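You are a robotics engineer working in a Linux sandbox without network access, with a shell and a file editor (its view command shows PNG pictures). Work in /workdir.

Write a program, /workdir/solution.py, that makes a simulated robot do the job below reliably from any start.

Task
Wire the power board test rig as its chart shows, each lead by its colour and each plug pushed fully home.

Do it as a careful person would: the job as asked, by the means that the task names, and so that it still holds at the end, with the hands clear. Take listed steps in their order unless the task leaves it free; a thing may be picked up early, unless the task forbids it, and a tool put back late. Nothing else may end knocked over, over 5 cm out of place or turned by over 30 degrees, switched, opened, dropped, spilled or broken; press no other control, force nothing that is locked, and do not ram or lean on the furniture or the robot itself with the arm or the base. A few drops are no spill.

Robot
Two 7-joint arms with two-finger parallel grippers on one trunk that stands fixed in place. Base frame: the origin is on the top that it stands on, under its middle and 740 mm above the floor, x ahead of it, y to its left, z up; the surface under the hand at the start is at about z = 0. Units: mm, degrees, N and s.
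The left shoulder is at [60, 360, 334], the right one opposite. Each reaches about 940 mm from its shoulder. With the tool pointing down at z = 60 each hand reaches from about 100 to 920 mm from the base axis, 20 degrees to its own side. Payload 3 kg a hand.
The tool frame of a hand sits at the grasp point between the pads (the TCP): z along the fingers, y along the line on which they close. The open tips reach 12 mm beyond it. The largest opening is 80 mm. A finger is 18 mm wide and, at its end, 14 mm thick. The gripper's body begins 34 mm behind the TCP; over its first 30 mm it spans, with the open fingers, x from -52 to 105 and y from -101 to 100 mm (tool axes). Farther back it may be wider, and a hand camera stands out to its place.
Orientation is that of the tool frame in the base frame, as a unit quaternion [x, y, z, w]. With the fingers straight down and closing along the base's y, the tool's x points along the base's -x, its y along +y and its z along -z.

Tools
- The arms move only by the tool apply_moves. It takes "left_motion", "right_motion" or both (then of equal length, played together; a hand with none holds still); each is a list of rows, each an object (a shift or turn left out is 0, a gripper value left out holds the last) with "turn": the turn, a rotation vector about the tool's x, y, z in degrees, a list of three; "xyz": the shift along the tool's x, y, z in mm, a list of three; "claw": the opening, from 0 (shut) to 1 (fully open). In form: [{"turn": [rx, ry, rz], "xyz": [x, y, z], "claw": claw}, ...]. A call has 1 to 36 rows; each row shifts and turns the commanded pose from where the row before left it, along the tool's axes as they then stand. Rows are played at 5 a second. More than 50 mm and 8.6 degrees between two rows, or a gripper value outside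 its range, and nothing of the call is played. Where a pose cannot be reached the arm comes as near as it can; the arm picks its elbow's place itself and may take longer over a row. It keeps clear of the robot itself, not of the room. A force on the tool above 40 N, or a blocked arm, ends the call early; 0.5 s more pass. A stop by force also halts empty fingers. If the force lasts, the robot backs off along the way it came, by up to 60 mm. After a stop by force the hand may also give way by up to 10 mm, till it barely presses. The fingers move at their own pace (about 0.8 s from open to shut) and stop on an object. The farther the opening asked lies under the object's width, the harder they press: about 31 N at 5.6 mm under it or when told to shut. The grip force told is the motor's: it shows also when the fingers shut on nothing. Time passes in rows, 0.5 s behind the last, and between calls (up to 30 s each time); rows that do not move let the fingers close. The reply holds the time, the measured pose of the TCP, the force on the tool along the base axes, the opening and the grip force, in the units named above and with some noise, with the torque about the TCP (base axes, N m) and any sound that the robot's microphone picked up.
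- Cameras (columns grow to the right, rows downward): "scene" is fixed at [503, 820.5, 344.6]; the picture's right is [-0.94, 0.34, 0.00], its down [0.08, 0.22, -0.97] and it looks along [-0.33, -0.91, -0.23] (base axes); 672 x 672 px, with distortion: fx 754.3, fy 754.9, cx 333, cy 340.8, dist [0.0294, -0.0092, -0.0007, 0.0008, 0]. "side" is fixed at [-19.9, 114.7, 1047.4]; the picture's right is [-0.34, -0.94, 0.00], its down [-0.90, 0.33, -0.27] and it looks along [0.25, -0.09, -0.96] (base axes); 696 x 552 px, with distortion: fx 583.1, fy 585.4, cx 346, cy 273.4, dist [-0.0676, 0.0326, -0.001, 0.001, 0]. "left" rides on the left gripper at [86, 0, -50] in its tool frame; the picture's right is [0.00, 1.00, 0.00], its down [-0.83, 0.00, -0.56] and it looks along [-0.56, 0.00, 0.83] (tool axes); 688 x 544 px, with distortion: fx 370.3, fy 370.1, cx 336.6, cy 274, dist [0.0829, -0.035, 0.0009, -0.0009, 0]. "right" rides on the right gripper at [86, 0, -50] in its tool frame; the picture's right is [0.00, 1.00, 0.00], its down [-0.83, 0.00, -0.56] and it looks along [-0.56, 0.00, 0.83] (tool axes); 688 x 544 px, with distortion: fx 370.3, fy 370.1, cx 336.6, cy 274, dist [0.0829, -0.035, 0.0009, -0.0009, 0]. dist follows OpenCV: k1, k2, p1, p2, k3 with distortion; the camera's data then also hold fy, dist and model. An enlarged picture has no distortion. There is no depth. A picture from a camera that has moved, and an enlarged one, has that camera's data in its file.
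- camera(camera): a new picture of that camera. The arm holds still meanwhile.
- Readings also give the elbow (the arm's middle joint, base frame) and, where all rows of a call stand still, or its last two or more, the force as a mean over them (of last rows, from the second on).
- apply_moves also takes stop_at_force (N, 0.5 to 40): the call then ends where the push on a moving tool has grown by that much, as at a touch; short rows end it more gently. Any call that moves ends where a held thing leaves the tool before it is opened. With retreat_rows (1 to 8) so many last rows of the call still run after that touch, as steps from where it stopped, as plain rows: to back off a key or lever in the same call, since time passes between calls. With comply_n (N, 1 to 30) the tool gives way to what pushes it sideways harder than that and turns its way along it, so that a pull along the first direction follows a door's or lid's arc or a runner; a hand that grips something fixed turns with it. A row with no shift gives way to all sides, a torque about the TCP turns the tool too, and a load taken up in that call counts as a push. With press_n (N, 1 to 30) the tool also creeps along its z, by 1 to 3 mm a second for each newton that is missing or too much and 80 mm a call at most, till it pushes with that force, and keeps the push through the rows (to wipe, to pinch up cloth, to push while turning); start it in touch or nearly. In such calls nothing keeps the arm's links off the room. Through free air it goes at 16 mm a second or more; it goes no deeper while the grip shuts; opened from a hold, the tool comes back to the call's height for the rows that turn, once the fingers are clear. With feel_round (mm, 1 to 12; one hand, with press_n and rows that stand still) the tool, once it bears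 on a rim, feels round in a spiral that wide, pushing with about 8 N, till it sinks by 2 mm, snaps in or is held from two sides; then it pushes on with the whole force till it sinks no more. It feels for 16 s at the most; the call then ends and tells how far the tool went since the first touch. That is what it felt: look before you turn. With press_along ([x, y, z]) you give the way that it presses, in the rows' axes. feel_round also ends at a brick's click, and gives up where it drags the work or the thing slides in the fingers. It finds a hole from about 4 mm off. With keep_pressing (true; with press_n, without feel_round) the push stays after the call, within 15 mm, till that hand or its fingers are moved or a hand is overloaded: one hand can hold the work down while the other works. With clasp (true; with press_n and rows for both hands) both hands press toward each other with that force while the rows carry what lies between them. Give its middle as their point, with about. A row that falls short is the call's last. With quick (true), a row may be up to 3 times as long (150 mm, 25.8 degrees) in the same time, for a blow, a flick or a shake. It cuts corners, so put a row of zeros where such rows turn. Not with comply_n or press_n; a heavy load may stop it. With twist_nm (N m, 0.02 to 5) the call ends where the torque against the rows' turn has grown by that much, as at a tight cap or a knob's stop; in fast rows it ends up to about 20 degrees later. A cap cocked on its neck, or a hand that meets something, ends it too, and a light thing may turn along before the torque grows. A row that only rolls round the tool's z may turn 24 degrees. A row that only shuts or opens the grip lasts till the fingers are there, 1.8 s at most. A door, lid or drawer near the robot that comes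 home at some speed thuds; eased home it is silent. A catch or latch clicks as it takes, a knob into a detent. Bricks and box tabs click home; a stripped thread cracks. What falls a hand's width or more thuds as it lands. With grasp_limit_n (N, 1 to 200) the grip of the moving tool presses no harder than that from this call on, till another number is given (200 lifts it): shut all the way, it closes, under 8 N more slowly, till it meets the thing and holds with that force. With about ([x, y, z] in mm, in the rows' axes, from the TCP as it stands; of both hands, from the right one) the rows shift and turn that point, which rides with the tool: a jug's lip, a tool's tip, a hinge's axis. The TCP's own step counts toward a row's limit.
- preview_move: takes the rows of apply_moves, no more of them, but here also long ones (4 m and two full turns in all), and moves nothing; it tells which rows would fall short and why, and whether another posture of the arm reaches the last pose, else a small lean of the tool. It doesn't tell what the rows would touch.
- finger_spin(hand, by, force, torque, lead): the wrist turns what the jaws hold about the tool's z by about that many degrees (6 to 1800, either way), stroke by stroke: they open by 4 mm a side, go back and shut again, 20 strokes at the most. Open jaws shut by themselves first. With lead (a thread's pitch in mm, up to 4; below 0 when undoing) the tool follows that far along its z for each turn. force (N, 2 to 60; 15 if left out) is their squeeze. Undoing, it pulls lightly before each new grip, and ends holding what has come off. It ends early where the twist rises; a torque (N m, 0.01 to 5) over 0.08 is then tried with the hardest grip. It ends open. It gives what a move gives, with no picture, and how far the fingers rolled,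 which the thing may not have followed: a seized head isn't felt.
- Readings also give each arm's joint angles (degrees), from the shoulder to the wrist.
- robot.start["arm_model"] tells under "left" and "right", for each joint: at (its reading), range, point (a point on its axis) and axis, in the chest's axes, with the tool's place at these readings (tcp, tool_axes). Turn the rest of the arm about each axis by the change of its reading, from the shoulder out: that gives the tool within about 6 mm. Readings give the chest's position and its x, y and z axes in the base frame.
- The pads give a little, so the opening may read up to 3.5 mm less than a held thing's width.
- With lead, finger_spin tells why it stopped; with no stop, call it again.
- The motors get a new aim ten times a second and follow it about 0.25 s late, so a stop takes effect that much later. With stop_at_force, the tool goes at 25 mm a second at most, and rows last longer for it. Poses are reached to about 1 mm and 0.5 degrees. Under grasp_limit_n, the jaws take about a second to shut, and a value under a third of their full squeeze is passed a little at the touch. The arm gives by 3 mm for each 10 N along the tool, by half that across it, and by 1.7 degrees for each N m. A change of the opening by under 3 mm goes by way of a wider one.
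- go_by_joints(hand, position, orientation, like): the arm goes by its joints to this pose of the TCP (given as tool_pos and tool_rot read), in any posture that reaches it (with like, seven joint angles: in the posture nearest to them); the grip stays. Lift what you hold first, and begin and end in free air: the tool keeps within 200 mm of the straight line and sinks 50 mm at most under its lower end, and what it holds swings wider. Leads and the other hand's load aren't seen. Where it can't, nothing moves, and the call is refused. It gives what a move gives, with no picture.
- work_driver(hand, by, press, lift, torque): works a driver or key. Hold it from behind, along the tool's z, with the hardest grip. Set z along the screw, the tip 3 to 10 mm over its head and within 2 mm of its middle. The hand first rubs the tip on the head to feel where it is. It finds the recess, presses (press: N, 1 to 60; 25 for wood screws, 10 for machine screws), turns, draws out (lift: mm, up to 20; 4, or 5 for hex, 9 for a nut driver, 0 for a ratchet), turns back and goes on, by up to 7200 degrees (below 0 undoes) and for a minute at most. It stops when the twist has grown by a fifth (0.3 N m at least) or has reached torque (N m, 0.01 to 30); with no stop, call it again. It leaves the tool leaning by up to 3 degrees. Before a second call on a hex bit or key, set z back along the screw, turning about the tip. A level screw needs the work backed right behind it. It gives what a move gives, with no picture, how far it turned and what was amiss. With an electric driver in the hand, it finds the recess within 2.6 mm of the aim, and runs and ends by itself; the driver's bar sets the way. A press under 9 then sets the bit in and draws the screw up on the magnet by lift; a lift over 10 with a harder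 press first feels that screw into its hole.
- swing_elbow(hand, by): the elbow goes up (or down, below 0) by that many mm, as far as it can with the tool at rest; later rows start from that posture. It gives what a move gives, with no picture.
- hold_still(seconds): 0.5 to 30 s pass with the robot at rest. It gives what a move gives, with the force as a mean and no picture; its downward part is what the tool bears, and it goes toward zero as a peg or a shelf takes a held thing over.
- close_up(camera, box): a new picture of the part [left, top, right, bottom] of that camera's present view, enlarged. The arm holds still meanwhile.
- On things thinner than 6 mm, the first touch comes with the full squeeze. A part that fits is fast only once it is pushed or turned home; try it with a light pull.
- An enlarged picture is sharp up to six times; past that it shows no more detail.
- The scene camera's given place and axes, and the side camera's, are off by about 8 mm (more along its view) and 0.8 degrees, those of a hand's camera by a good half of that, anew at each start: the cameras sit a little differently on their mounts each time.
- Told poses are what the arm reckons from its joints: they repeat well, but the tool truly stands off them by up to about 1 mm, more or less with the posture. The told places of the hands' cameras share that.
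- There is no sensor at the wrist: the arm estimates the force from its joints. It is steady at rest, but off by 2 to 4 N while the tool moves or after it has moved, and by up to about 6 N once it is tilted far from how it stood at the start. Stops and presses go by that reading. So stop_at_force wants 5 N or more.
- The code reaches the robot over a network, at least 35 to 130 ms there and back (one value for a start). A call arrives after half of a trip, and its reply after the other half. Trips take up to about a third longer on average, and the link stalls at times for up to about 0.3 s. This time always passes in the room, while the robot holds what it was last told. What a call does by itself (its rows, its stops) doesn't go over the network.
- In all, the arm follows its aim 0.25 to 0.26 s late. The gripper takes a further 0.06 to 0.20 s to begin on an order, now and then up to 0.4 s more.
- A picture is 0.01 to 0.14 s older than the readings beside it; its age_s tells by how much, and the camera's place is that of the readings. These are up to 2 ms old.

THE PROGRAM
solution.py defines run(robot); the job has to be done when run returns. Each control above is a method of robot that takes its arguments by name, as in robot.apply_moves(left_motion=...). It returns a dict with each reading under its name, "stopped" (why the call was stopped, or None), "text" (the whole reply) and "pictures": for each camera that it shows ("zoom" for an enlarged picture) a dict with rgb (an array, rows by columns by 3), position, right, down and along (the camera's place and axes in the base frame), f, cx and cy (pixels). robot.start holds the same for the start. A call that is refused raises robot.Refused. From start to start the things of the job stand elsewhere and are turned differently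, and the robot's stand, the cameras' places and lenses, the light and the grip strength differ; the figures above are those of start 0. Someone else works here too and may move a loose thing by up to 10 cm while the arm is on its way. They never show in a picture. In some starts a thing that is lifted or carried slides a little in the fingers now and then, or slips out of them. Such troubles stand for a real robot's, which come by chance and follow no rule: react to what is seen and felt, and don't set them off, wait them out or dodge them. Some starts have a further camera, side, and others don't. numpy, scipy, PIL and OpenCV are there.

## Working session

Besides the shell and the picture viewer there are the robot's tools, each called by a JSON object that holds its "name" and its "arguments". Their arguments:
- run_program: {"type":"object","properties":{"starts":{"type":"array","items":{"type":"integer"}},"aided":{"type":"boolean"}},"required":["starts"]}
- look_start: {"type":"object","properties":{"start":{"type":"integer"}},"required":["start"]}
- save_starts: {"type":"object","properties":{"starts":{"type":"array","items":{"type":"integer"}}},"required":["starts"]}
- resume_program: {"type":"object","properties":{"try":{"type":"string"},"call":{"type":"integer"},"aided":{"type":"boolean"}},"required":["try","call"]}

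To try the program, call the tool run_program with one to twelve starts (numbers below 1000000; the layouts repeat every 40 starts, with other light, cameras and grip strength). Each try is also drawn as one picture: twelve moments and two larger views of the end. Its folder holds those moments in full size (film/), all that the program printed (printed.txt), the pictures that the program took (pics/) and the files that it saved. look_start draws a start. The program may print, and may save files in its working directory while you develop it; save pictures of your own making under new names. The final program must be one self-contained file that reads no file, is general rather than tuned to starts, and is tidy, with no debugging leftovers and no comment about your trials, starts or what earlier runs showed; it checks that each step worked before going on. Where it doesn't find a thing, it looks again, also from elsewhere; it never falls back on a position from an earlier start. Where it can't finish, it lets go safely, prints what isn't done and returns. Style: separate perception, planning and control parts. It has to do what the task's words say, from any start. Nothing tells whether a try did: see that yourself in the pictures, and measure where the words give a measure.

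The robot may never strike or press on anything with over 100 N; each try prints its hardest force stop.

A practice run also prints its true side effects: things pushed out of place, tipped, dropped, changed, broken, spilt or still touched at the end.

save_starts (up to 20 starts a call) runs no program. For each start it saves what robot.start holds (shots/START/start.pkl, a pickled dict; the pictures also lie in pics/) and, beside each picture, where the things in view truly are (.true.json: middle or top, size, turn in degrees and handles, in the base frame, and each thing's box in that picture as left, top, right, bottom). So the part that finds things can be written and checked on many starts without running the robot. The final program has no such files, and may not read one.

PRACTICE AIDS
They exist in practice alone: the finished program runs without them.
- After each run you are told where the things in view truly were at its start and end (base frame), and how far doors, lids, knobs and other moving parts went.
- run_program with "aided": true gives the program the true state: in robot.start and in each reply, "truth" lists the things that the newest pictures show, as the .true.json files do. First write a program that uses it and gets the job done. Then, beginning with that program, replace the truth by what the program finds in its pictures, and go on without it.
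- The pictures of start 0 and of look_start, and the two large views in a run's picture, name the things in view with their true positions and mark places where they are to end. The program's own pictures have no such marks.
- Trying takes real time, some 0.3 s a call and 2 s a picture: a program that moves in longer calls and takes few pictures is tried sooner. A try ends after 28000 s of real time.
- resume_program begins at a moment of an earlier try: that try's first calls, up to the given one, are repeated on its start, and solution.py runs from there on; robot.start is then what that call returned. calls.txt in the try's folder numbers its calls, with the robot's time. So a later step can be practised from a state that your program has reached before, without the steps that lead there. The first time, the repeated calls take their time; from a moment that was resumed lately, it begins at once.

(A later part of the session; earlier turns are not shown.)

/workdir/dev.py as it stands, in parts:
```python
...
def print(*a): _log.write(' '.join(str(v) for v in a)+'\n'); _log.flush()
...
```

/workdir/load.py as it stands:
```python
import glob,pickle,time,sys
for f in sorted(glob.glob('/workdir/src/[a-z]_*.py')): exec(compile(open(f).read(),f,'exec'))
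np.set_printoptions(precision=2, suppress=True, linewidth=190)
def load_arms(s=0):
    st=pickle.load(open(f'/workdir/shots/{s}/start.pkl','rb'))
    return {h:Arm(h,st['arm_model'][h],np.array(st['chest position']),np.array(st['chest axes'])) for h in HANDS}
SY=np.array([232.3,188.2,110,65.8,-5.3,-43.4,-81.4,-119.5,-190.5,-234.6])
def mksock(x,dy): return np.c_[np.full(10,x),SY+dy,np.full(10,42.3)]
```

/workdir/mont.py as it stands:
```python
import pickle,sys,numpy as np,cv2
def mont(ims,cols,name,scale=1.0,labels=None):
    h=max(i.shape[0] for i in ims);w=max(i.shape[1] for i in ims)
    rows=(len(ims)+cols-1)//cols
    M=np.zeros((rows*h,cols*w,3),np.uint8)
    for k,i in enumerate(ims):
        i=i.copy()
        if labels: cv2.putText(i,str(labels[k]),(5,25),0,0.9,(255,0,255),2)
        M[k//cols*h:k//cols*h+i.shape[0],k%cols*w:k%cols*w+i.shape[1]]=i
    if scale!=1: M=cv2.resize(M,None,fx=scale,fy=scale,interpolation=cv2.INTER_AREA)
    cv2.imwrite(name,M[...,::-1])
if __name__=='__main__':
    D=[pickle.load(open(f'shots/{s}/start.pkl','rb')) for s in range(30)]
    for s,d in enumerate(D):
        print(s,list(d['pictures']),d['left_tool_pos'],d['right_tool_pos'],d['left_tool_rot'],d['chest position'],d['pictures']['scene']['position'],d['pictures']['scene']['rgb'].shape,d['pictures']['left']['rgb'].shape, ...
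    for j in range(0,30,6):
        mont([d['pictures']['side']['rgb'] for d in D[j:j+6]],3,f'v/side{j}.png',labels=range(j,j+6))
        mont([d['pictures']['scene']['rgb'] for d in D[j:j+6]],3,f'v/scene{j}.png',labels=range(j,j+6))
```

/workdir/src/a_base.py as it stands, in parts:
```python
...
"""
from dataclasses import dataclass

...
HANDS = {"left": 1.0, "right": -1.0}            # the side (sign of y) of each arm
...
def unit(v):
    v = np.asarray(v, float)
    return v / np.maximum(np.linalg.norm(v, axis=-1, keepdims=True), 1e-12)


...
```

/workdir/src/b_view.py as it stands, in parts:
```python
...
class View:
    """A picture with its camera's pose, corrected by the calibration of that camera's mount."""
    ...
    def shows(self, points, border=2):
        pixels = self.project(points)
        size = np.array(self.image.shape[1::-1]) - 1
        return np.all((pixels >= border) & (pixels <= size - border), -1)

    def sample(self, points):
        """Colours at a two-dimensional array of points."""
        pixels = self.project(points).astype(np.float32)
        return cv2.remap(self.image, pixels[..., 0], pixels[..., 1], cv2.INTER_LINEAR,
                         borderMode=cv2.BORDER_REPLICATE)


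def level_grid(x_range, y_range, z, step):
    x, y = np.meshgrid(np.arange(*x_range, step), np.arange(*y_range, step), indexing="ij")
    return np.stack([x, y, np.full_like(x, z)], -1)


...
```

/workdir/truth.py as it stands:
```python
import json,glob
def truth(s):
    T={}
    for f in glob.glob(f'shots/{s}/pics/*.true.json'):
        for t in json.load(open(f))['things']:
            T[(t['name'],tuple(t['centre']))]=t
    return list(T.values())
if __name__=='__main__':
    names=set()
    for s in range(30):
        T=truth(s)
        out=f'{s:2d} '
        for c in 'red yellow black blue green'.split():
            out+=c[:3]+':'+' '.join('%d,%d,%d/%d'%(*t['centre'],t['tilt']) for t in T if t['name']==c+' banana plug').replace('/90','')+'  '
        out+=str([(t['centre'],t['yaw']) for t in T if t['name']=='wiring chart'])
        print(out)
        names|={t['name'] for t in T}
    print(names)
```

View /workdir/v/a.png

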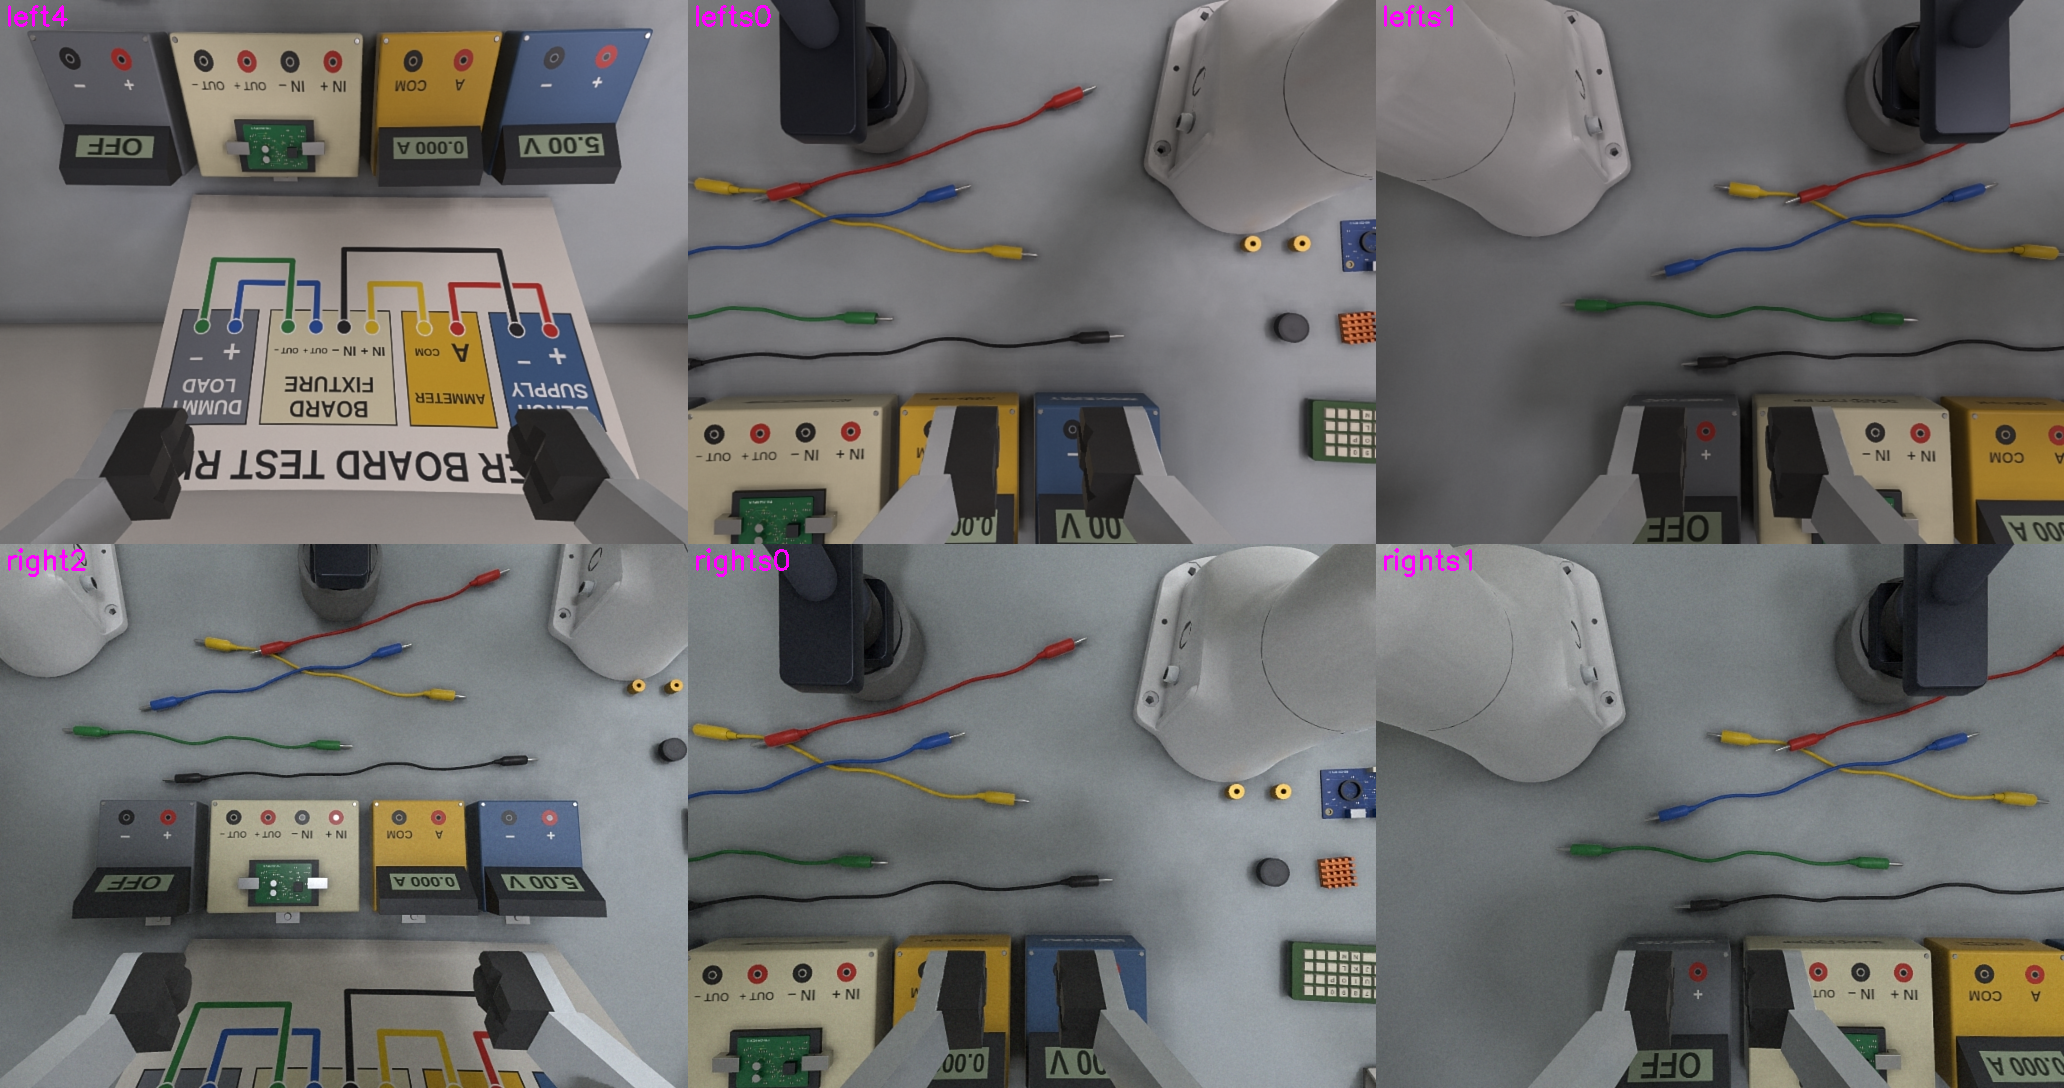

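{"name": "run_program", "arguments": {"starts": [1,3,5,9,10,11,15,22], "aided": true}}

```text
start 1: the program ran to its end; ended at 47 s after 37 calls; force stops 0; side effects: none; picture: runs/016_start1/film.png
truly, at the start (base frame, mm): red test lead middle [83.0, -42.0, 2.0]; red banana plug middle [118.0, 106.0, 6.0], turned -19.0 degrees; red banana plug middle [48.0, -190.0, 6.0], turned -19.0 degrees; yellow test lead middle [256.0, 57.0, 3.0]; yellow banana plug middle [262.0, 209.0, 6.0], turned -8.0 degrees; yellow banana plug middle [247.0, -94.0, 10.0], turned 26.0 degrees; black test lead middle [262.0, -118.0, 2.0]; black banana plug middle [212.0, 83.0, 6.0], turned 11.0 degrees; black banana plug middle [313.0, -318.0, 6.0], turned 11.0 degrees; blue test lead middle [188.0, -197.0, 2.0]; blue banana plug middle [212.0, -47.0, 6.0], turned -14.0 degrees; blue banana plug middle [164.0, -347.0, 6.0], turned -14.0 degrees; green test lead middle [273.0, -83.0, 7.0]; green banana plug middle [270.0, 69.0, 6.0], turned -176.0 degrees; green banana plug middle [270.0, -235.0, 6.0], turned -7.0 degrees; wiring chart middle [595.0, -28.0, 133.0], turned -88.0 degrees
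truly, at the end (base frame, mm): red test lead middle [83.0, -42.0, 2.0]; red banana plug middle [118.0, 106.0, 6.0], turned -19.0 degrees; red banana plug middle [48.0, -190.0, 6.0], turned -19.0 degrees; yellow test lead middle [256.0, 57.0, 3.0]; yellow banana plug middle [262.0, 209.0, 6.0], turned -8.0 degrees; yellow banana plug middle [247.0, -94.0, 10.0], turned 26.0 degrees; black test lead middle [262.0, -118.0, 2.0]; black banana plug middle [212.0, 83.0, 6.0], turned 11.0 degrees; black banana plug middle [313.0, -318.0, 6.0], turned 11.0 degrees; blue test lead middle [188.0, -197.0, 2.0]; blue banana plug middle [212.0, -47.0, 6.0], turned -14.0 degrees; blue banana plug middle [164.0, -347.0, 6.0], turned -14.0 degrees; green test lead middle [273.0, -83.0, 7.0]; green banana plug middle [270.0, 69.0, 6.0], turned -176.0 degrees; green banana plug middle [270.0, -235.0, 6.0], turned -7.0 degrees; keyboard unit middle [370.0, 440.0, 6.0], turned -92.0 degrees

start 3: the program ran to its end; ended at 47 s after 37 calls; force stops 0; side effects: none; picture: runs/016_start3/film.png
truly, at the start (base frame, mm): red test lead middle [158.0, 55.0, 4.0]; red banana plug middle [118.0, 189.0, 6.0], turned -171.0 degrees; red banana plug middle [269.0, 28.0, 16.0], turned 125.0 degrees; yellow test lead middle [221.0, 95.0, 2.0]; yellow banana plug middle [224.0, 247.0, 6.0], turned -6.0 degrees; yellow banana plug middle [218.0, -57.0, 6.0], turned -6.0 degrees; black test lead middle [256.0, -8.0, 2.0]; black banana plug middle [273.0, 198.0, 6.0], turned -7.0 degrees; black banana plug middle [239.0, -214.0, 6.0], turned -7.0 degrees; blue test lead middle [172.0, -79.0, 7.0]; blue banana plug middle [155.0, 71.0, 6.0], turned -165.0 degrees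; blue banana plug middle [200.0, -228.0, 6.0], turned 14.0 degrees; green test lead middle [260.0, -126.0, 2.0]; green banana plug middle [277.0, 25.0, 6.0], turned -54.0 degrees; green banana plug middle [243.0, -277.0, 6.0], turned -11.0 degrees; wiring chart middle [598.0, -9.0, 133.0], turned -89.0 degrees
truly, at the end (base frame, mm): red test lead middle [158.0, 55.0, 4.0]; red banana plug middle [118.0, 189.0, 6.0], turned -171.0 degrees; red banana plug middle [269.0, 28.0, 16.0], turned 125.0 degrees; yellow test lead middle [221.0, 95.0, 2.0]; yellow banana plug middle [224.0, 247.0, 6.0], turned -6.0 degrees; yellow banana plug middle [218.0, -57.0, 6.0], turned -6.0 degrees; black test lead middle [256.0, -8.0, 2.0]; black banana plug middle [273.0, 198.0, 6.0], turned -7.0 degrees; black banana plug middle [239.0, -214.0, 6.0], turned -7.0 degrees; blue test lead middle [172.0, -79.0, 7.0]; blue banana plug middle [155.0, 71.0, 6.0], turned -165.0 degrees; blue banana plug middle [200.0, -228.0, 6.0], turned 14.0 degrees; green test lead middle [260.0, -126.0, 2.0]; green banana plug middle [277.0, 25.0, 6.0], turned -54.0 degrees; green banana plug middle [243.0, -277.0, 6.0], turned -11.0 degrees; round speaker middle [272.0, 400.0, 6.0], turned -90.0 degrees

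start 5: the program ran to its end; ended at 44 s after 36 calls; force stops 0; side effects: none; picture: runs/016_start5/film.png
truly, at the start (base frame, mm): red test lead middle [140.0, 48.0, 2.0]; red banana plug middle [147.0, 200.0, 6.0], turned -8.0 degrees; red banana plug middle [133.0, -103.0, 6.0], turned -8.0 degrees; yellow test lead middle [190.0, 186.0, 2.0]; yellow banana plug middle [192.0, 338.0, 6.0], turned -5.0 degrees; yellow banana plug middle [189.0, 34.0, 6.0], turned -6.0 degrees; black test lead middle [246.0, 33.0, 2.0]; black banana plug middle [229.0, 239.0, 6.0], turned 2.0 degrees; black banana plug middle [264.0, -173.0, 6.0], turned 2.0 degrees; blue test lead middle [175.0, -123.0, 2.0]; blue banana plug middle [160.0, 28.0, 6.0], turned 1.0 degrees; blue banana plug middle [191.0, -275.0, 6.0], turned 1.0 degrees; green test lead middle [207.0, 11.0, 2.0]; green banana plug middle [224.0, 162.0, 6.0], turned -11.0 degrees; green banana plug middle [191.0, -140.0, 6.0], turned -11.0 degrees; wiring chart middle [548.0, 84.0, 133.0], turned -91.0 degrees
truly, at the end (base frame, mm): red test lead middle [140.0, 48.0, 2.0]; red banana plug middle [147.0, 200.0, 6.0], turned -8.0 degrees; red banana plug middle [133.0, -103.0, 6.0], turned -8.0 degrees; yellow test lead middle [190.0, 186.0, 2.0]; yellow banana plug middle [192.0, 338.0, 6.0], turned -5.0 degrees; yellow banana plug middle [189.0, 34.0, 6.0], turned -6.0 degrees; black test lead middle [246.0, 33.0, 2.0]; black banana plug middle [229.0, 239.0, 6.0], turned 2.0 degrees; black banana plug middle [264.0, -173.0, 6.0], turned 2.0 degrees; blue test lead middle [175.0, -123.0, 2.0]; blue banana plug middle [160.0, 28.0, 6.0], turned 1.0 degrees; blue banana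 plug middle [191.0, -275.0, 6.0], turned 1.0 degrees; green test lead middle [207.0, 11.0, 2.0]; green banana plug middle [224.0, 162.0, 6.0], turned -11.0 degrees; green banana plug middle [191.0, -140.0, 6.0], turned -11.0 degrees; round speaker middle [222.0, 450.0, 6.0], turned -90.0 degrees
EXC <run_path>.Setback: the right arm has no safe posture at [ 330. -400.  420.  180.    0.]

start 9: the program ran to its end; ended at 46 s after 37 calls; force stops 0; side effects: none; picture: runs/016_start9/film.png
truly, at the start (base frame, mm): red test lead middle [106.0, -23.0, 2.0]; red banana plug middle [115.0, 129.0, 6.0], turned -8.0 degrees; red banana plug middle [98.0, -175.0, 6.0], turned -7.0 degrees; yellow test lead middle [246.0, 142.0, 2.0]; yellow banana plug middle [239.0, 294.0, 6.0], turned -2.0 degrees; yellow banana plug middle [258.0, -10.0, 6.0], turned 2.0 degrees; black test lead middle [309.0, -23.0, 2.0]; black banana plug middle [304.0, 184.0, 6.0], turned -1.0 degrees; black banana plug middle [314.0, -230.0, 6.0], turned -1.0 degrees; blue test lead middle [168.0, -129.0, 3.0]; blue banana plug middle [102.0, 7.0, 10.0], turned 175.0 degrees; blue banana plug middle [231.0, -268.0, 6.0], turned 20.0 degrees; green test lead middle [237.0, 3.0, 2.0]; green banana plug middle [199.0, 151.0, 6.0], turned 9.0 degrees; green banana plug middle [274.0, -144.0, 6.0], turned 9.0 degrees; wiring chart middle [591.0, 0.0, 133.0], turned -90.0 degrees
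truly, at the end (base frame, mm): red test lead middle [106.0, -23.0, 2.0]; red banana plug middle [115.0, 129.0, 6.0], turned -8.0 degrees; red banana plug middle [98.0, -175.0, 6.0], turned -7.0 degrees; yellow test lead middle [246.0, 142.0, 2.0]; yellow banana plug middle [239.0, 294.0, 6.0], turned -2.0 degrees; yellow banana plug middle [258.0, -10.0, 6.0], turned 2.0 degrees; black test lead middle [309.0, -23.0, 2.0]; black banana plug middle [304.0, 184.0, 6.0], turned -1.0 degrees; black banana plug middle [314.0, -230.0, 6.0], turned -1.0 degrees; blue test lead middle [168.0, -129.0, 3.0]; blue banana plug middle [102.0, 7.0, 10.0], turned 175.0 degrees; blue banana plug middle [231.0, -268.0, 6.0], turned 20.0 degrees; green test lead middle [237.0, 3.0, 2.0]; green banana plug middle [199.0, 151.0, 6.0], turned 9.0 degrees; green banana plug middle [274.0, -144.0, 6.0], turned 9.0 degrees; round speaker middle [272.0, 400.0, 6.0], turned -90.0 degrees

start 10: the program ran to its end; ended at 47 s after 38 calls; force stops 0; side effects: none; picture: runs/016_start10/film.png
truly, at the start (base frame, mm): red test lead middle [176.0, -60.0, 4.0]; red banana plug middle [181.0, 89.0, 6.0], turned 5.0 degrees; red banana plug middle [157.0, -210.0, 6.0], turned -12.0 degrees; yellow test lead middle [235.0, -50.0, 2.0]; yellow banana plug middle [229.0, 102.0, 6.0], turned -2.0 degrees; yellow banana plug middle [242.0, -202.0, 6.0], turned -3.0 degrees; black test lead middle [299.0, -86.0, 2.0]; black banana plug middle [296.0, 120.0, 6.0], turned -2.0 degrees; black banana plug middle [301.0, -293.0, 6.0], turned -2.0 degrees; blue test lead middle [180.0, -161.0, 2.0]; blue banana plug middle [147.0, -12.0, 6.0], turned 11.0 degrees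; blue banana plug middle [205.0, -310.0, 6.0], turned 5.0 degrees; green test lead middle [259.0, -183.0, 2.0]; green banana plug middle [265.0, -31.0, 6.0], turned -7.0 degrees; green banana plug middle [254.0, -335.0, 6.0], turned -7.0 degrees; wiring chart middle [587.0, -121.0, 133.0], turned -92.0 degrees
truly, at the end (base frame, mm): red test lead middle [176.0, -60.0, 4.0]; red banana plug middle [181.0, 89.0, 6.0], turned 5.0 degrees; red banana plug middle [157.0, -210.0, 6.0], turned -12.0 degrees; yellow test lead middle [235.0, -50.0, 2.0]; yellow banana plug middle [229.0, 102.0, 6.0], turned -2.0 degrees; yellow banana plug middle [242.0, -202.0, 6.0], turned -3.0 degrees; black test lead middle [299.0, -86.0, 2.0]; black banana plug middle [296.0, 120.0, 6.0], turned -2.0 degrees; black banana plug middle [301.0, -293.0, 6.0], turned -2.0 degrees; blue test lead middle [180.0, -161.0, 2.0]; blue banana plug middle [147.0, -12.0, 6.0], turned 11.0 degrees; blue banana plug middle [205.0, -310.0, 6.0], turned 5.0 degrees; green test lead middle [259.0, -183.0, 2.0]; green banana plug middle [265.0, -31.0, 6.0], turned -7.0 degrees; green banana plug middle [254.0, -335.0, 6.0], turned -7.0 degrees; keyboard unit middle [370.0, 390.0, 6.0], turned -92.0 degrees

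start 11: the program ran to its end; ended at 46 s after 37 calls; force stops 0; side effects: none; picture: runs/016_start11/film.png
truly, at the start (base frame, mm): red test lead middle [175.0, 169.0, 2.0]; red banana plug middle [222.0, 314.0, 6.0], turned -23.0 degrees; red banana plug middle [128.0, 25.0, 6.0], turned -23.0 degrees; yellow test lead middle [239.0, 37.0, 4.0]; yellow banana plug middle [244.0, 187.0, 6.0], turned -6.0 degrees; yellow banana plug middle [191.0, -103.0, 9.0], turned -150.0 degrees; black test lead middle [293.0, -17.0, 2.0]; black banana plug middle [279.0, 190.0, 6.0], turned 1.0 degrees; black banana plug middle [307.0, -223.0, 6.0], turned 1.0 degrees; blue test lead middle [191.0, -103.0, 2.0]; blue banana plug middle [221.0, 46.0, 6.0], turned -16.0 degrees; blue banana plug middle [163.0, -253.0, 6.0], turned -16.0 degrees; green test lead middle [248.0, -62.0, 3.0]; green banana plug middle [265.0, 87.0, 6.0], turned -44.0 degrees; green banana plug middle [252.0, -214.0, 6.0], turned -9.0 degrees; wiring chart middle [593.0, -6.0, 133.0], turned -92.0 degrees
truly, at the end (base frame, mm): red test lead middle [175.0, 169.0, 2.0]; red banana plug middle [222.0, 314.0, 6.0], turned -23.0 degrees; red banana plug middle [128.0, 25.0, 6.0], turned -23.0 degrees; yellow test lead middle [239.0, 37.0, 4.0]; yellow banana plug middle [244.0, 187.0, 6.0], turned -6.0 degrees; yellow banana plug middle [191.0, -103.0, 9.0], turned -150.0 degrees; black test lead middle [293.0, -17.0, 2.0]; black banana plug middle [279.0, 190.0, 6.0], turned 1.0 degrees; black banana plug middle [307.0, -223.0, 6.0], turned 1.0 degrees; blue test lead middle [191.0, -103.0, 2.0]; blue banana plug middle [221.0, 46.0, 6.0], turned -16.0 degrees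; blue banana plug middle [163.0, -253.0, 6.0], turned -16.0 degrees; green test lead middle [248.0, -62.0, 3.0]; green banana plug middle [265.0, 87.0, 6.0], turned -44.0 degrees; green banana plug middle [252.0, -214.0, 6.0], turned -9.0 degrees; round speaker middle [272.0, 400.0, 6.0], turned -90.0 degrees

start 15: the program ran to its end; ended at 51 s after 37 calls; force stops 0; side effects: none; picture: runs/016_start15/film.png
truly, at the start (base frame, mm): red test lead middle [189.0, 54.0, 3.0]; red banana plug middle [208.0, 205.0, 6.0], turned -12.0 degrees; red banana plug middle [177.0, -97.0, 6.0], turned -87.0 degrees; yellow test lead middle [165.0, -102.0, 2.0]; yellow banana plug middle [213.0, 42.0, 6.0], turned -24.0 degrees; yellow banana plug middle [120.0, -247.0, 6.0], turned -19.0 degrees; black test lead middle [291.0, -46.0, 2.0]; black banana plug middle [273.0, 160.0, 6.0], turned 2.0 degrees; black banana plug middle [309.0, -252.0, 6.0], turned 3.0 degrees; blue test lead middle [180.0, -232.0, 3.0]; blue banana plug middle [116.0, -94.0, 6.0], turned -59.0 degrees; blue banana plug middle [234.0, -374.0, 6.0], turned 13.0 degrees; green test lead middle [287.0, -182.0, 2.0]; green banana plug middle [268.0, -32.0, 6.0], turned 2.0 degrees; green banana plug middle [305.0, -333.0, 6.0], turned 2.0 degrees; wiring chart middle [596.0, -160.0, 133.0], turned -91.0 degrees
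truly, at the end (base frame, mm): red test lead middle [189.0, 54.0, 3.0]; red banana plug middle [208.0, 205.0, 6.0], turned -12.0 degrees; red banana plug middle [177.0, -97.0, 6.0], turned -87.0 degrees; yellow test lead middle [165.0, -102.0, 2.0]; yellow banana plug middle [213.0, 42.0, 6.0], turned -24.0 degrees; yellow banana plug middle [120.0, -247.0, 6.0], turned -19.0 degrees; black test lead middle [291.0, -46.0, 2.0]; black banana plug middle [273.0, 160.0, 6.0], turned 2.0 degrees; black banana plug middle [309.0, -252.0, 6.0], turned 3.0 degrees; blue test lead middle [180.0, -232.0, 3.0]; blue banana plug middle [116.0, -94.0, 6.0], turned -59.0 degrees; blue banana plug middle [234.0, -374.0, 6.0], turned 13.0 degrees; green test lead middle [287.0, -182.0, 2.0]; green banana plug middle [268.0, -32.0, 6.0], turned 2.0 degrees; green banana plug middle [305.0, -333.0, 6.0], turned 2.0 degrees; keyboard unit middle [370.0, 390.0, 6.0], turned -92.0 degrees

start 22: the program ran to its end; ended at 53 s after 37 calls; force stops 0; side effects: none; picture: runs/016_start22/film.png
truly, at the start (base frame, mm): red test lead middle [125.0, -4.0, 4.0]; red banana plug middle [77.0, 140.0, 6.0], turned 9.0 degrees; red banana plug middle [180.0, -145.0, 9.0], turned -21.0 degrees; yellow test lead middle [175.0, 12.0, 2.0]; yellow banana plug middle [213.0, 159.0, 6.0], turned -21.0 degrees; yellow banana plug middle [118.0, -127.0, 6.0], turned -36.0 degrees; black test lead middle [295.0, 54.0, 2.0]; black banana plug middle [294.0, 261.0, 6.0], turned -2.0 degrees; black banana plug middle [296.0, -153.0, 6.0], turned -2.0 degrees; blue test lead middle [186.0, -66.0, 2.0]; blue banana plug middle [209.0, 85.0, 6.0], turned -14.0 degrees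; blue banana plug middle [163.0, -216.0, 6.0], turned -15.0 degrees; green test lead middle [280.0, -126.0, 2.0]; green banana plug middle [279.0, 26.0, 6.0], turned -5.0 degrees; green banana plug middle [280.0, -278.0, 6.0], turned -5.0 degrees; wiring chart middle [600.0, -11.0, 133.0], turned -91.0 degrees
truly, at the end (base frame, mm): red test lead middle [125.0, -4.0, 4.0]; red banana plug middle [77.0, 140.0, 6.0], turned 9.0 degrees; red banana plug middle [180.0, -145.0, 9.0], turned -21.0 degrees; yellow test lead middle [175.0, 12.0, 2.0]; yellow banana plug middle [213.0, 159.0, 6.0], turned -21.0 degrees; yellow banana plug middle [118.0, -127.0, 6.0], turned -36.0 degrees; black test lead middle [295.0, 54.0, 2.0]; black banana plug middle [294.0, 261.0, 6.0], turned -2.0 degrees; black banana plug middle [296.0, -153.0, 6.0], turned -2.0 degrees; blue test lead middle [186.0, -66.0, 2.0]; blue banana plug middle [209.0, 85.0, 6.0], turned -14.0 degrees; blue banana plug middle [163.0, -216.0, 6.0], turned -15.0 degrees; green test lead middle [280.0, -126.0, 2.0]; green banana plug middle [279.0, 26.0, 6.0], turned -5.0 degrees; green banana plug middle [280.0, -278.0, 6.0], turned -5.0 degrees; round speaker middle [272.0, 400.0, 6.0], turned -90.0 degrees
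```

```bash
cd /workdir; cat > ds.py <<'E'
from load import *
import glob
from truth import truth
def pk(f): return pickle.load(open(f,'rb'))
RUNS=sorted(glob.glob('runs/01[56]_start*'))
def views(d,h,names):
    m,S=pk(f'{d}/cal_{h}.pkl'); return [View(pk(f'{d}/{h}{n}.pkl')['pictures'][h],m) for n in names],S
def start_of(d): return int(d.split('start')[1])
E
cat > t.py <<'E'
from ds import *
for d in RUNS:
  for h in HANDS:
    V,S=views(d,h,['s0','s1']); T=truth(start_of(d)); out=''
    for c in 'red yellow green blue black'.split():
        vals=[]
        for v in V:
            w=np.median(v.image[:380].reshape(-1,3),0)
            for t in T:
                if t['name']==c+' banana plug' and v.shows(np.array(t['centre'])):
                    g=level_grid((-2,2.1),(-4,4.1),0,1)+t['centre']; vals.append(np.median(v.sample(g).reshape(-1,3),0)/w)
        out+=f' {c[:3]} {np.median(vals,0)}'
    print(d[5:],h[0],w.round(),out)
E
python3 t.py
```

```text
015_start2 l [98. 97. 99.]  red [1.22 0.37 0.35] yel [1.32 1.07 0.25] gre [0.43 0.72 0.45] blu [0.37 0.56 1.03] bla [0.34 0.33 0.33]
015_start2 r [115. 120. 122.]  red [1.13 0.35 0.33] yel [1.39 1.12 0.27] gre [0.34 0.67 0.38] blu [0.37 0.57 1.05] bla [0.34 0.32 0.32]
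016_start1 l [156. 152. 146.]  red [1.12 0.32 0.28] yel [1.21 1.   0.28] gre [0.49 0.81 0.51] blu [0.32 0.56 1.06] bla [0.37 0.35 0.34]
016_start1 r [143. 162. 169.]  red [1.11 0.31 0.27] yel [1.22 1.   0.3 ] gre [0.44 0.81 0.5 ] blu [0.29 0.49 0.94] bla [0.26 0.25 0.26]
016_start10 l [128. 126. 119.]  red [1.16 0.37 0.32] yel [1.08 0.87 0.25] gre [0.44 0.82 0.47] blu [0.37 0.59 1.05] bla [0.35 0.34 0.34]
016_start10 r [136. 130. 123.]  red [1.03 0.28 0.25] yel [1.11 0.9  0.25] gre [0.35 0.78 0.4 ] blu [0.33 0.51 0.99] bla [0.35 0.33 0.33]
016_start11 l [135. 137. 137.]  red [1.08 0.33 0.29] yel [1.33 1.08 0.23] gre [0.36 0.71 0.4 ] blu [0.34 0.58 1.09] bla [0.36 0.34 0.34]
016_start11 r [152. 152. 147.]  red [1.15 0.42 0.4 ] yel [1.34 1.11 0.29] gre [0.47 0.83 0.51] blu [0.36 0.51 0.92] bla [0.37 0.36 0.36]
016_start15 l [118. 113. 100.]  red [1.13 0.33 0.29] yel [1.4  1.17 0.27] gre [0.45 0.8  0.5 ] blu [0.33 0.51 0.94] bla [0.36 0.34 0.34]
016_start15 r [140. 149. 145.]  red [1.18 0.37 0.34] yel [1.24 0.99 0.31] gre [0.34 0.68 0.38] blu [0.34 0.54 1.01] bla [0.37 0.36 0.36]
016_start22 l [144. 143. 140.]  red [1.08 0.35 0.31] yel [1.37 1.13 0.28] gre [0.49 0.94 0.55] blu [0.35 0.57 1.07] bla [0.3  0.29 0.28]
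016_start22 r [162. 168. 166.]  red [1.04 0.33 0.3 ] yel [1.39 1.14 0.26] gre [0.46 0.86 0.51] blu [0.34 0.51 0.96] bla [0.32 0.31 0.31]
016_start3 l [136. 137. 135.]  red [1.02 0.34 0.32] yel [1.37 1.12 0.22] gre [0.29 0.57 0.33] blu [0.34 0.51 0.95] bla [0.33 0.32 0.32]
016_start3 r [149. 154. 153.]  red [1.17 0.41 0.38] yel [1.33 1.1  0.36] gre [0.35 0.58 0.36] blu [0.37 0.54 0.96] bla [0.32 0.31 0.31]
016_start5 l [158. 152. 150.]  red [1.11 0.32 0.28] yel [1.41 1.16 0.23] gre [0.33 0.58 0.35] blu [0.32 0.48 0.86] bla [0.28 0.28 0.27]
016_start5 r [146. 145. 146.]  red [1.05 0.3  0.27] yel [1.52 1.27 0.36] gre [0.31 0.56 0.33] blu [0.23 0.35 0.64] bla [0.25 0.24 0.24]
016_start9 l [150. 147. 136.]  red [1.12 0.35 0.3 ] yel [1.42 1.17 0.26] gre [0.33 0.74 0.38] blu [0.38 0.56 0.99] bla [0.33 0.32 0.32]
016_start9 r [136. 139. 130.]  red [1.09 0.29 0.25] yel [1.37 1.12 0.31] gre [0.31 0.64 0.35] blu [0.3  0.49 0.95] bla [0.23 0.23 0.22]
```

```bash
cd /workdir; rm -f v/a.png; python3 - <<'E'
from ds import *
o=pk('runs/012_start0/b.pkl')['pictures']['right']['rgb']
a=cv2.resize(o[130:350,250:500],None,fx=4,fy=4,interpolation=cv2.INTER_CUBIC)
o=pk('runs/012_start0/c.pkl')['pictures']['right']['rgb']
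b=cv2.resize(o[130:350,0:250],None,fx=4,fy=4,interpolation=cv2.INTER_CUBIC)
from mont import mont
mont([a,b],2,'v/a.png')
E
```

```text
(no output)
```

View /workdir/v/a.png

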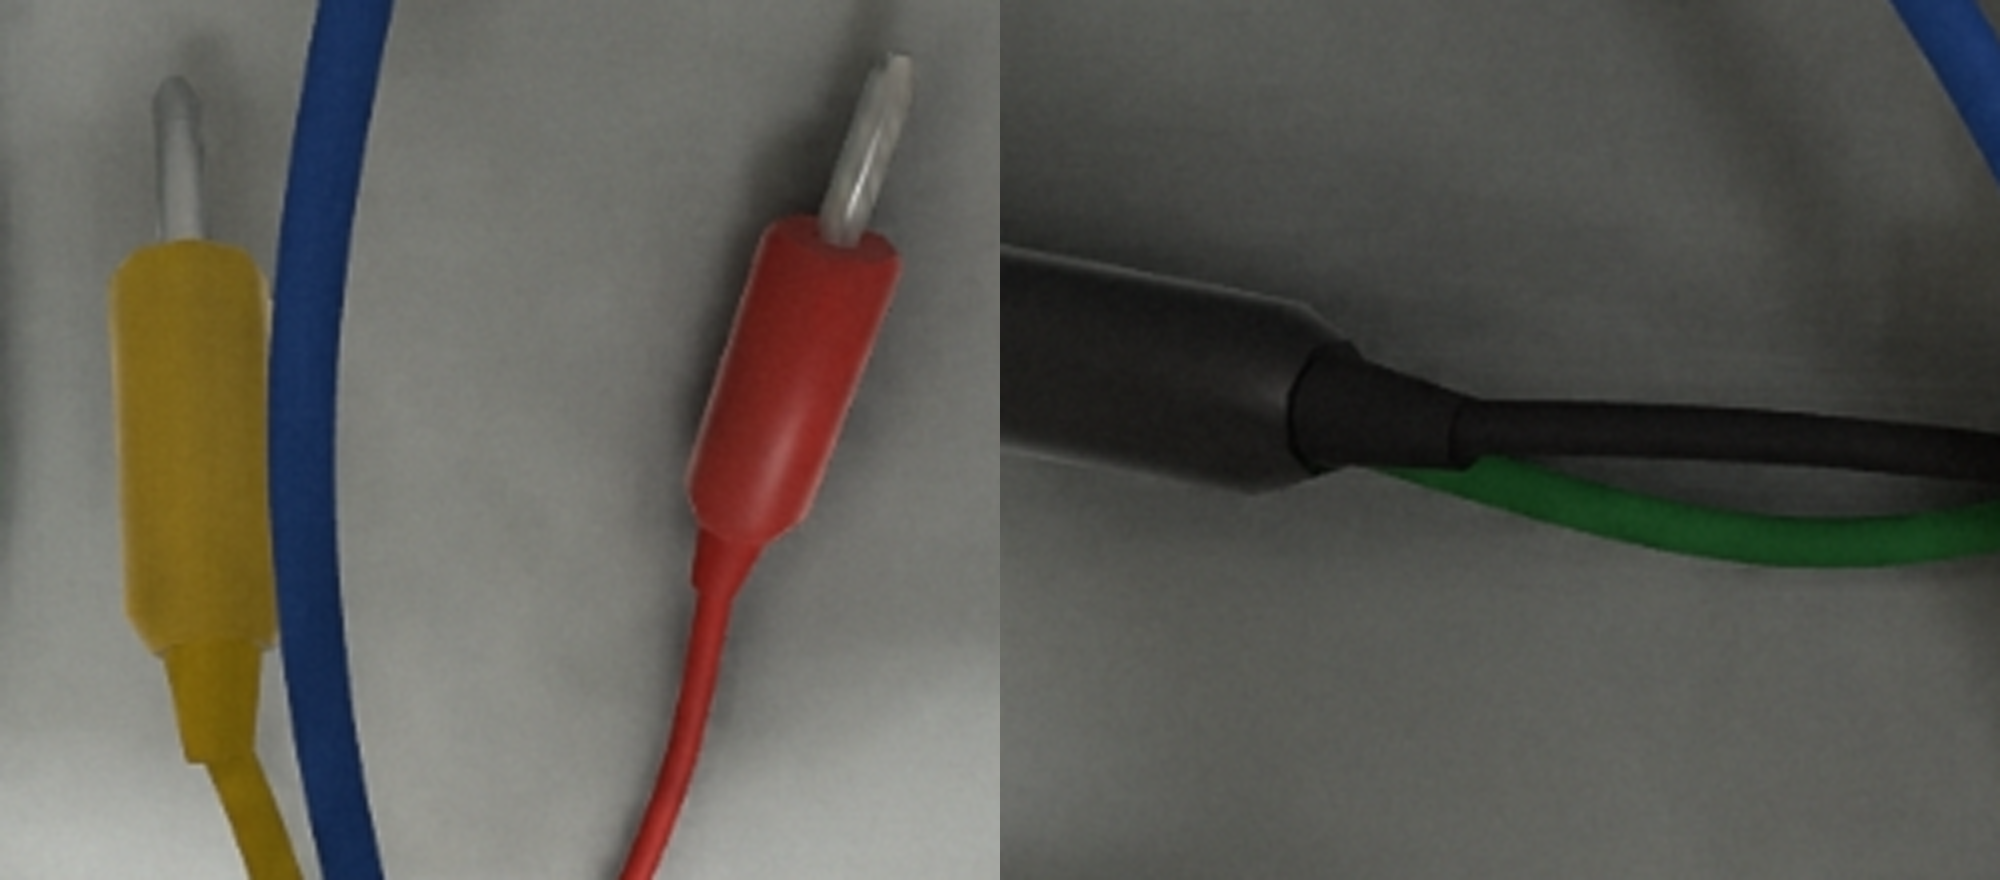

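```bash
cd /workdir; cat > src/d_things.py <<'E'


# ---- Colours and the chart -----------------------------------------------------------

# The leads' colours, as multiples of a neutral grey in the same light.
TINTS = {"red": (1.12, 0.34, 0.31), "yellow": (1.33, 1.10, 0.28), "green": (0.39, 0.74, 0.43),
         "blue": (0.34, 0.53, 1.00)}
COLOURS = [*TINTS, "black"]


def chroma(tint):
    level = np.mean(tint, -1, keepdims=True)
    return (tint - level) / (level + 0.1)


def colour_shares(image, neutral, width):
    """How far each pixel has each of COLOURS, from 0 to 1. Black is what is dark and under width pixels wide."""
    tint = cv2.GaussianBlur(image, (0, 0), 0.7) / np.asarray(neutral, np.float32)
    typical = chroma(np.array(list(TINTS.values()), np.float32))
    along = chroma(tint) @ unit(typical).T.astype(np.float32)
    shares = np.clip(along / np.linalg.norm(typical, axis=1) * 1.4 - 0.2, 0, 1) * (along == along.max(-1, keepdims=True))
    level = tint.mean(-1)
    size = 2 * int(width / 2) + 1
    ground = cv2.blur(cv2.morphologyEx(level, cv2.MORPH_CLOSE, np.ones((size, size), np.uint8)), (size, size))
    black = np.clip((0.75 - level / ground) / 0.3, 0, 1) * np.clip(1 - 2 * shares.max(-1), 0, 1)
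    return np.dstack([shares, black]).astype(np.float32)


def read_chart(view, sockets):
    """For each colour, the two sockets that the chart joins with it; None if the chart can't be read.

    The chart draws the sockets in the rig's own order, and a line drops from each of them.
    """
    across, height = np.meshgrid(np.arange(380.0, -380.0, -1) + sockets[:, 1].mean(), np.arange(20.0, 220.0))
    sheet = view.sample(np.stack([sockets[:, 0].mean() + 140 + 0.31 * height, across, height], -1))
    paper = np.percentile(sheet[:80, 280:-280].reshape(-1, 3), 70, axis=0)
    shares = colour_shares(sheet, 0.8 * paper, 16)
    votes = Counter()
    for row in np.where(shares.max(-1) > 0.4, shares.argmax(-1), -1):
        runs = [(colour, len(list(run))) for colour, run in groupby(row) if colour >= 0]
        lines = tuple(colour for colour, width in runs if 3 <= width <= 10)
        if sorted(lines) == sorted(2 * list(range(len(COLOURS)))):
            votes[lines] += 1
    if not votes or max(votes.values()) < 5:
        return None
    lines = np.array(max(votes, key=votes.get))
    return {colour: np.flatnonzero(lines == k).tolist() for k, colour in enumerate(COLOURS)}
E
sed -i 's/^from dataclasses import dataclass/from collections import Counter\nfrom dataclasses import dataclass\nfrom itertools import groupby/' src/a_base.py
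cat > t.py <<'E'
from ds import *
from mont import mont
ims=[]
for d in RUNS:
  for h in HANDS:
    (view,),sockets=views(d,h,['4'])
    print(d,h,read_chart(view,sockets))
    across, height = np.meshgrid(np.arange(380.0, -380.0, -1) + sockets[:, 1].mean(), np.arange(20.0, 220.0))
    sheet = view.sample(np.stack([sockets[:, 0].mean() + 140 + 0.31 * height, across, height], -1))
    paper = np.percentile(sheet[:80, 280:-280].reshape(-1, 3), 70, axis=0)
    shares = colour_shares(sheet, 0.8 * paper, 16)
    pal=np.array([[255,0,0],[255,255,0],[0,200,0],[0,0,255],[0,0,0]])
    if h=='left': ims+=[sheet.astype(np.uint8)[::-1],np.clip(255-shares@(255-pal),0,255).astype(np.uint8)[::-1]]
mont(ims,2,'v/a.png',scale=0.9)
E
rm -f v/a.png; python3 t.py
```

```text
runs/015_start2 left {'red': [0, 2], 'yellow': [3, 4], 'green': [7, 9], 'blue': [6, 8], 'black': [1, 5]}
runs/015_start2 right {'red': [0, 2], 'yellow': [3, 4], 'green': [7, 9], 'blue': [6, 8], 'black': [1, 5]}
runs/016_start1 left {'red': [0, 2], 'yellow': [3, 4], 'green': [7, 9], 'blue': [6, 8], 'black': [1, 5]}
runs/016_start1 right {'red': [0, 2], 'yellow': [3, 4], 'green': [7, 9], 'blue': [6, 8], 'black': [1, 5]}
runs/016_start10 left {'red': [0, 2], 'yellow': [3, 4], 'green': [7, 9], 'blue': [6, 8], 'black': [1, 5]}
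runs/016_start10 right {'red': [0, 2], 'yellow': [3, 4], 'green': [7, 9], 'blue': [6, 8], 'black': [1, 5]}
runs/016_start11 left {'red': [0, 2], 'yellow': [3, 4], 'green': [7, 9], 'blue': [6, 8], 'black': [1, 5]}
runs/016_start11 right {'red': [0, 2], 'yellow': [3, 4], 'green': [7, 9], 'blue': [6, 8], 'black': [1, 5]}
runs/016_start15 left {'red': [0, 2], 'yellow': [3, 4], 'green': [7, 9], 'blue': [6, 8], 'black': [1, 5]}
runs/016_start15 right {'red': [0, 2], 'yellow': [3, 4], 'green': [7, 9], 'blue': [6, 8], 'black': [1, 5]}
runs/016_start22 left {'red': [0, 2], 'yellow': [3, 4], 'green': [7, 9], 'blue': [6, 8], 'black': [1, 5]}
runs/016_start22 right {'red': [0, 2], 'yellow': [3, 4], 'green': [7, 9], 'blue': [6, 8], 'black': [1, 5]}
runs/016_start3 left {'red': [0, 2], 'yellow': [3, 4], 'green': [7, 9], 'blue': [6, 8], 'black': [1, 5]}
runs/016_start3 right {'red': [0, 2], 'yellow': [3, 4], 'green': [7, 9], 'blue': [6, 8], 'black': [1, 5]}
runs/016_start5 left {'red': [0, 2], 'yellow': [3, 4], 'green': [7, 9], 'blue': [6, 8], 'black': [1, 5]}
runs/016_start5 right {'red': [0, 2], 'yellow': [3, 4], 'green': [7, 9], 'blue': [6, 8], 'black': [1, 5]}
runs/016_start9 left {'red': [0, 2], 'yellow': [3, 4], 'green': [7, 9], 'blue': [6, 8], 'black': [1, 5]}
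runs/016_start9 right {'red': [0, 2], 'yellow': [3, 4], 'green': [7, 9], 'blue': [6, 8], 'black': [1, 5]}
```

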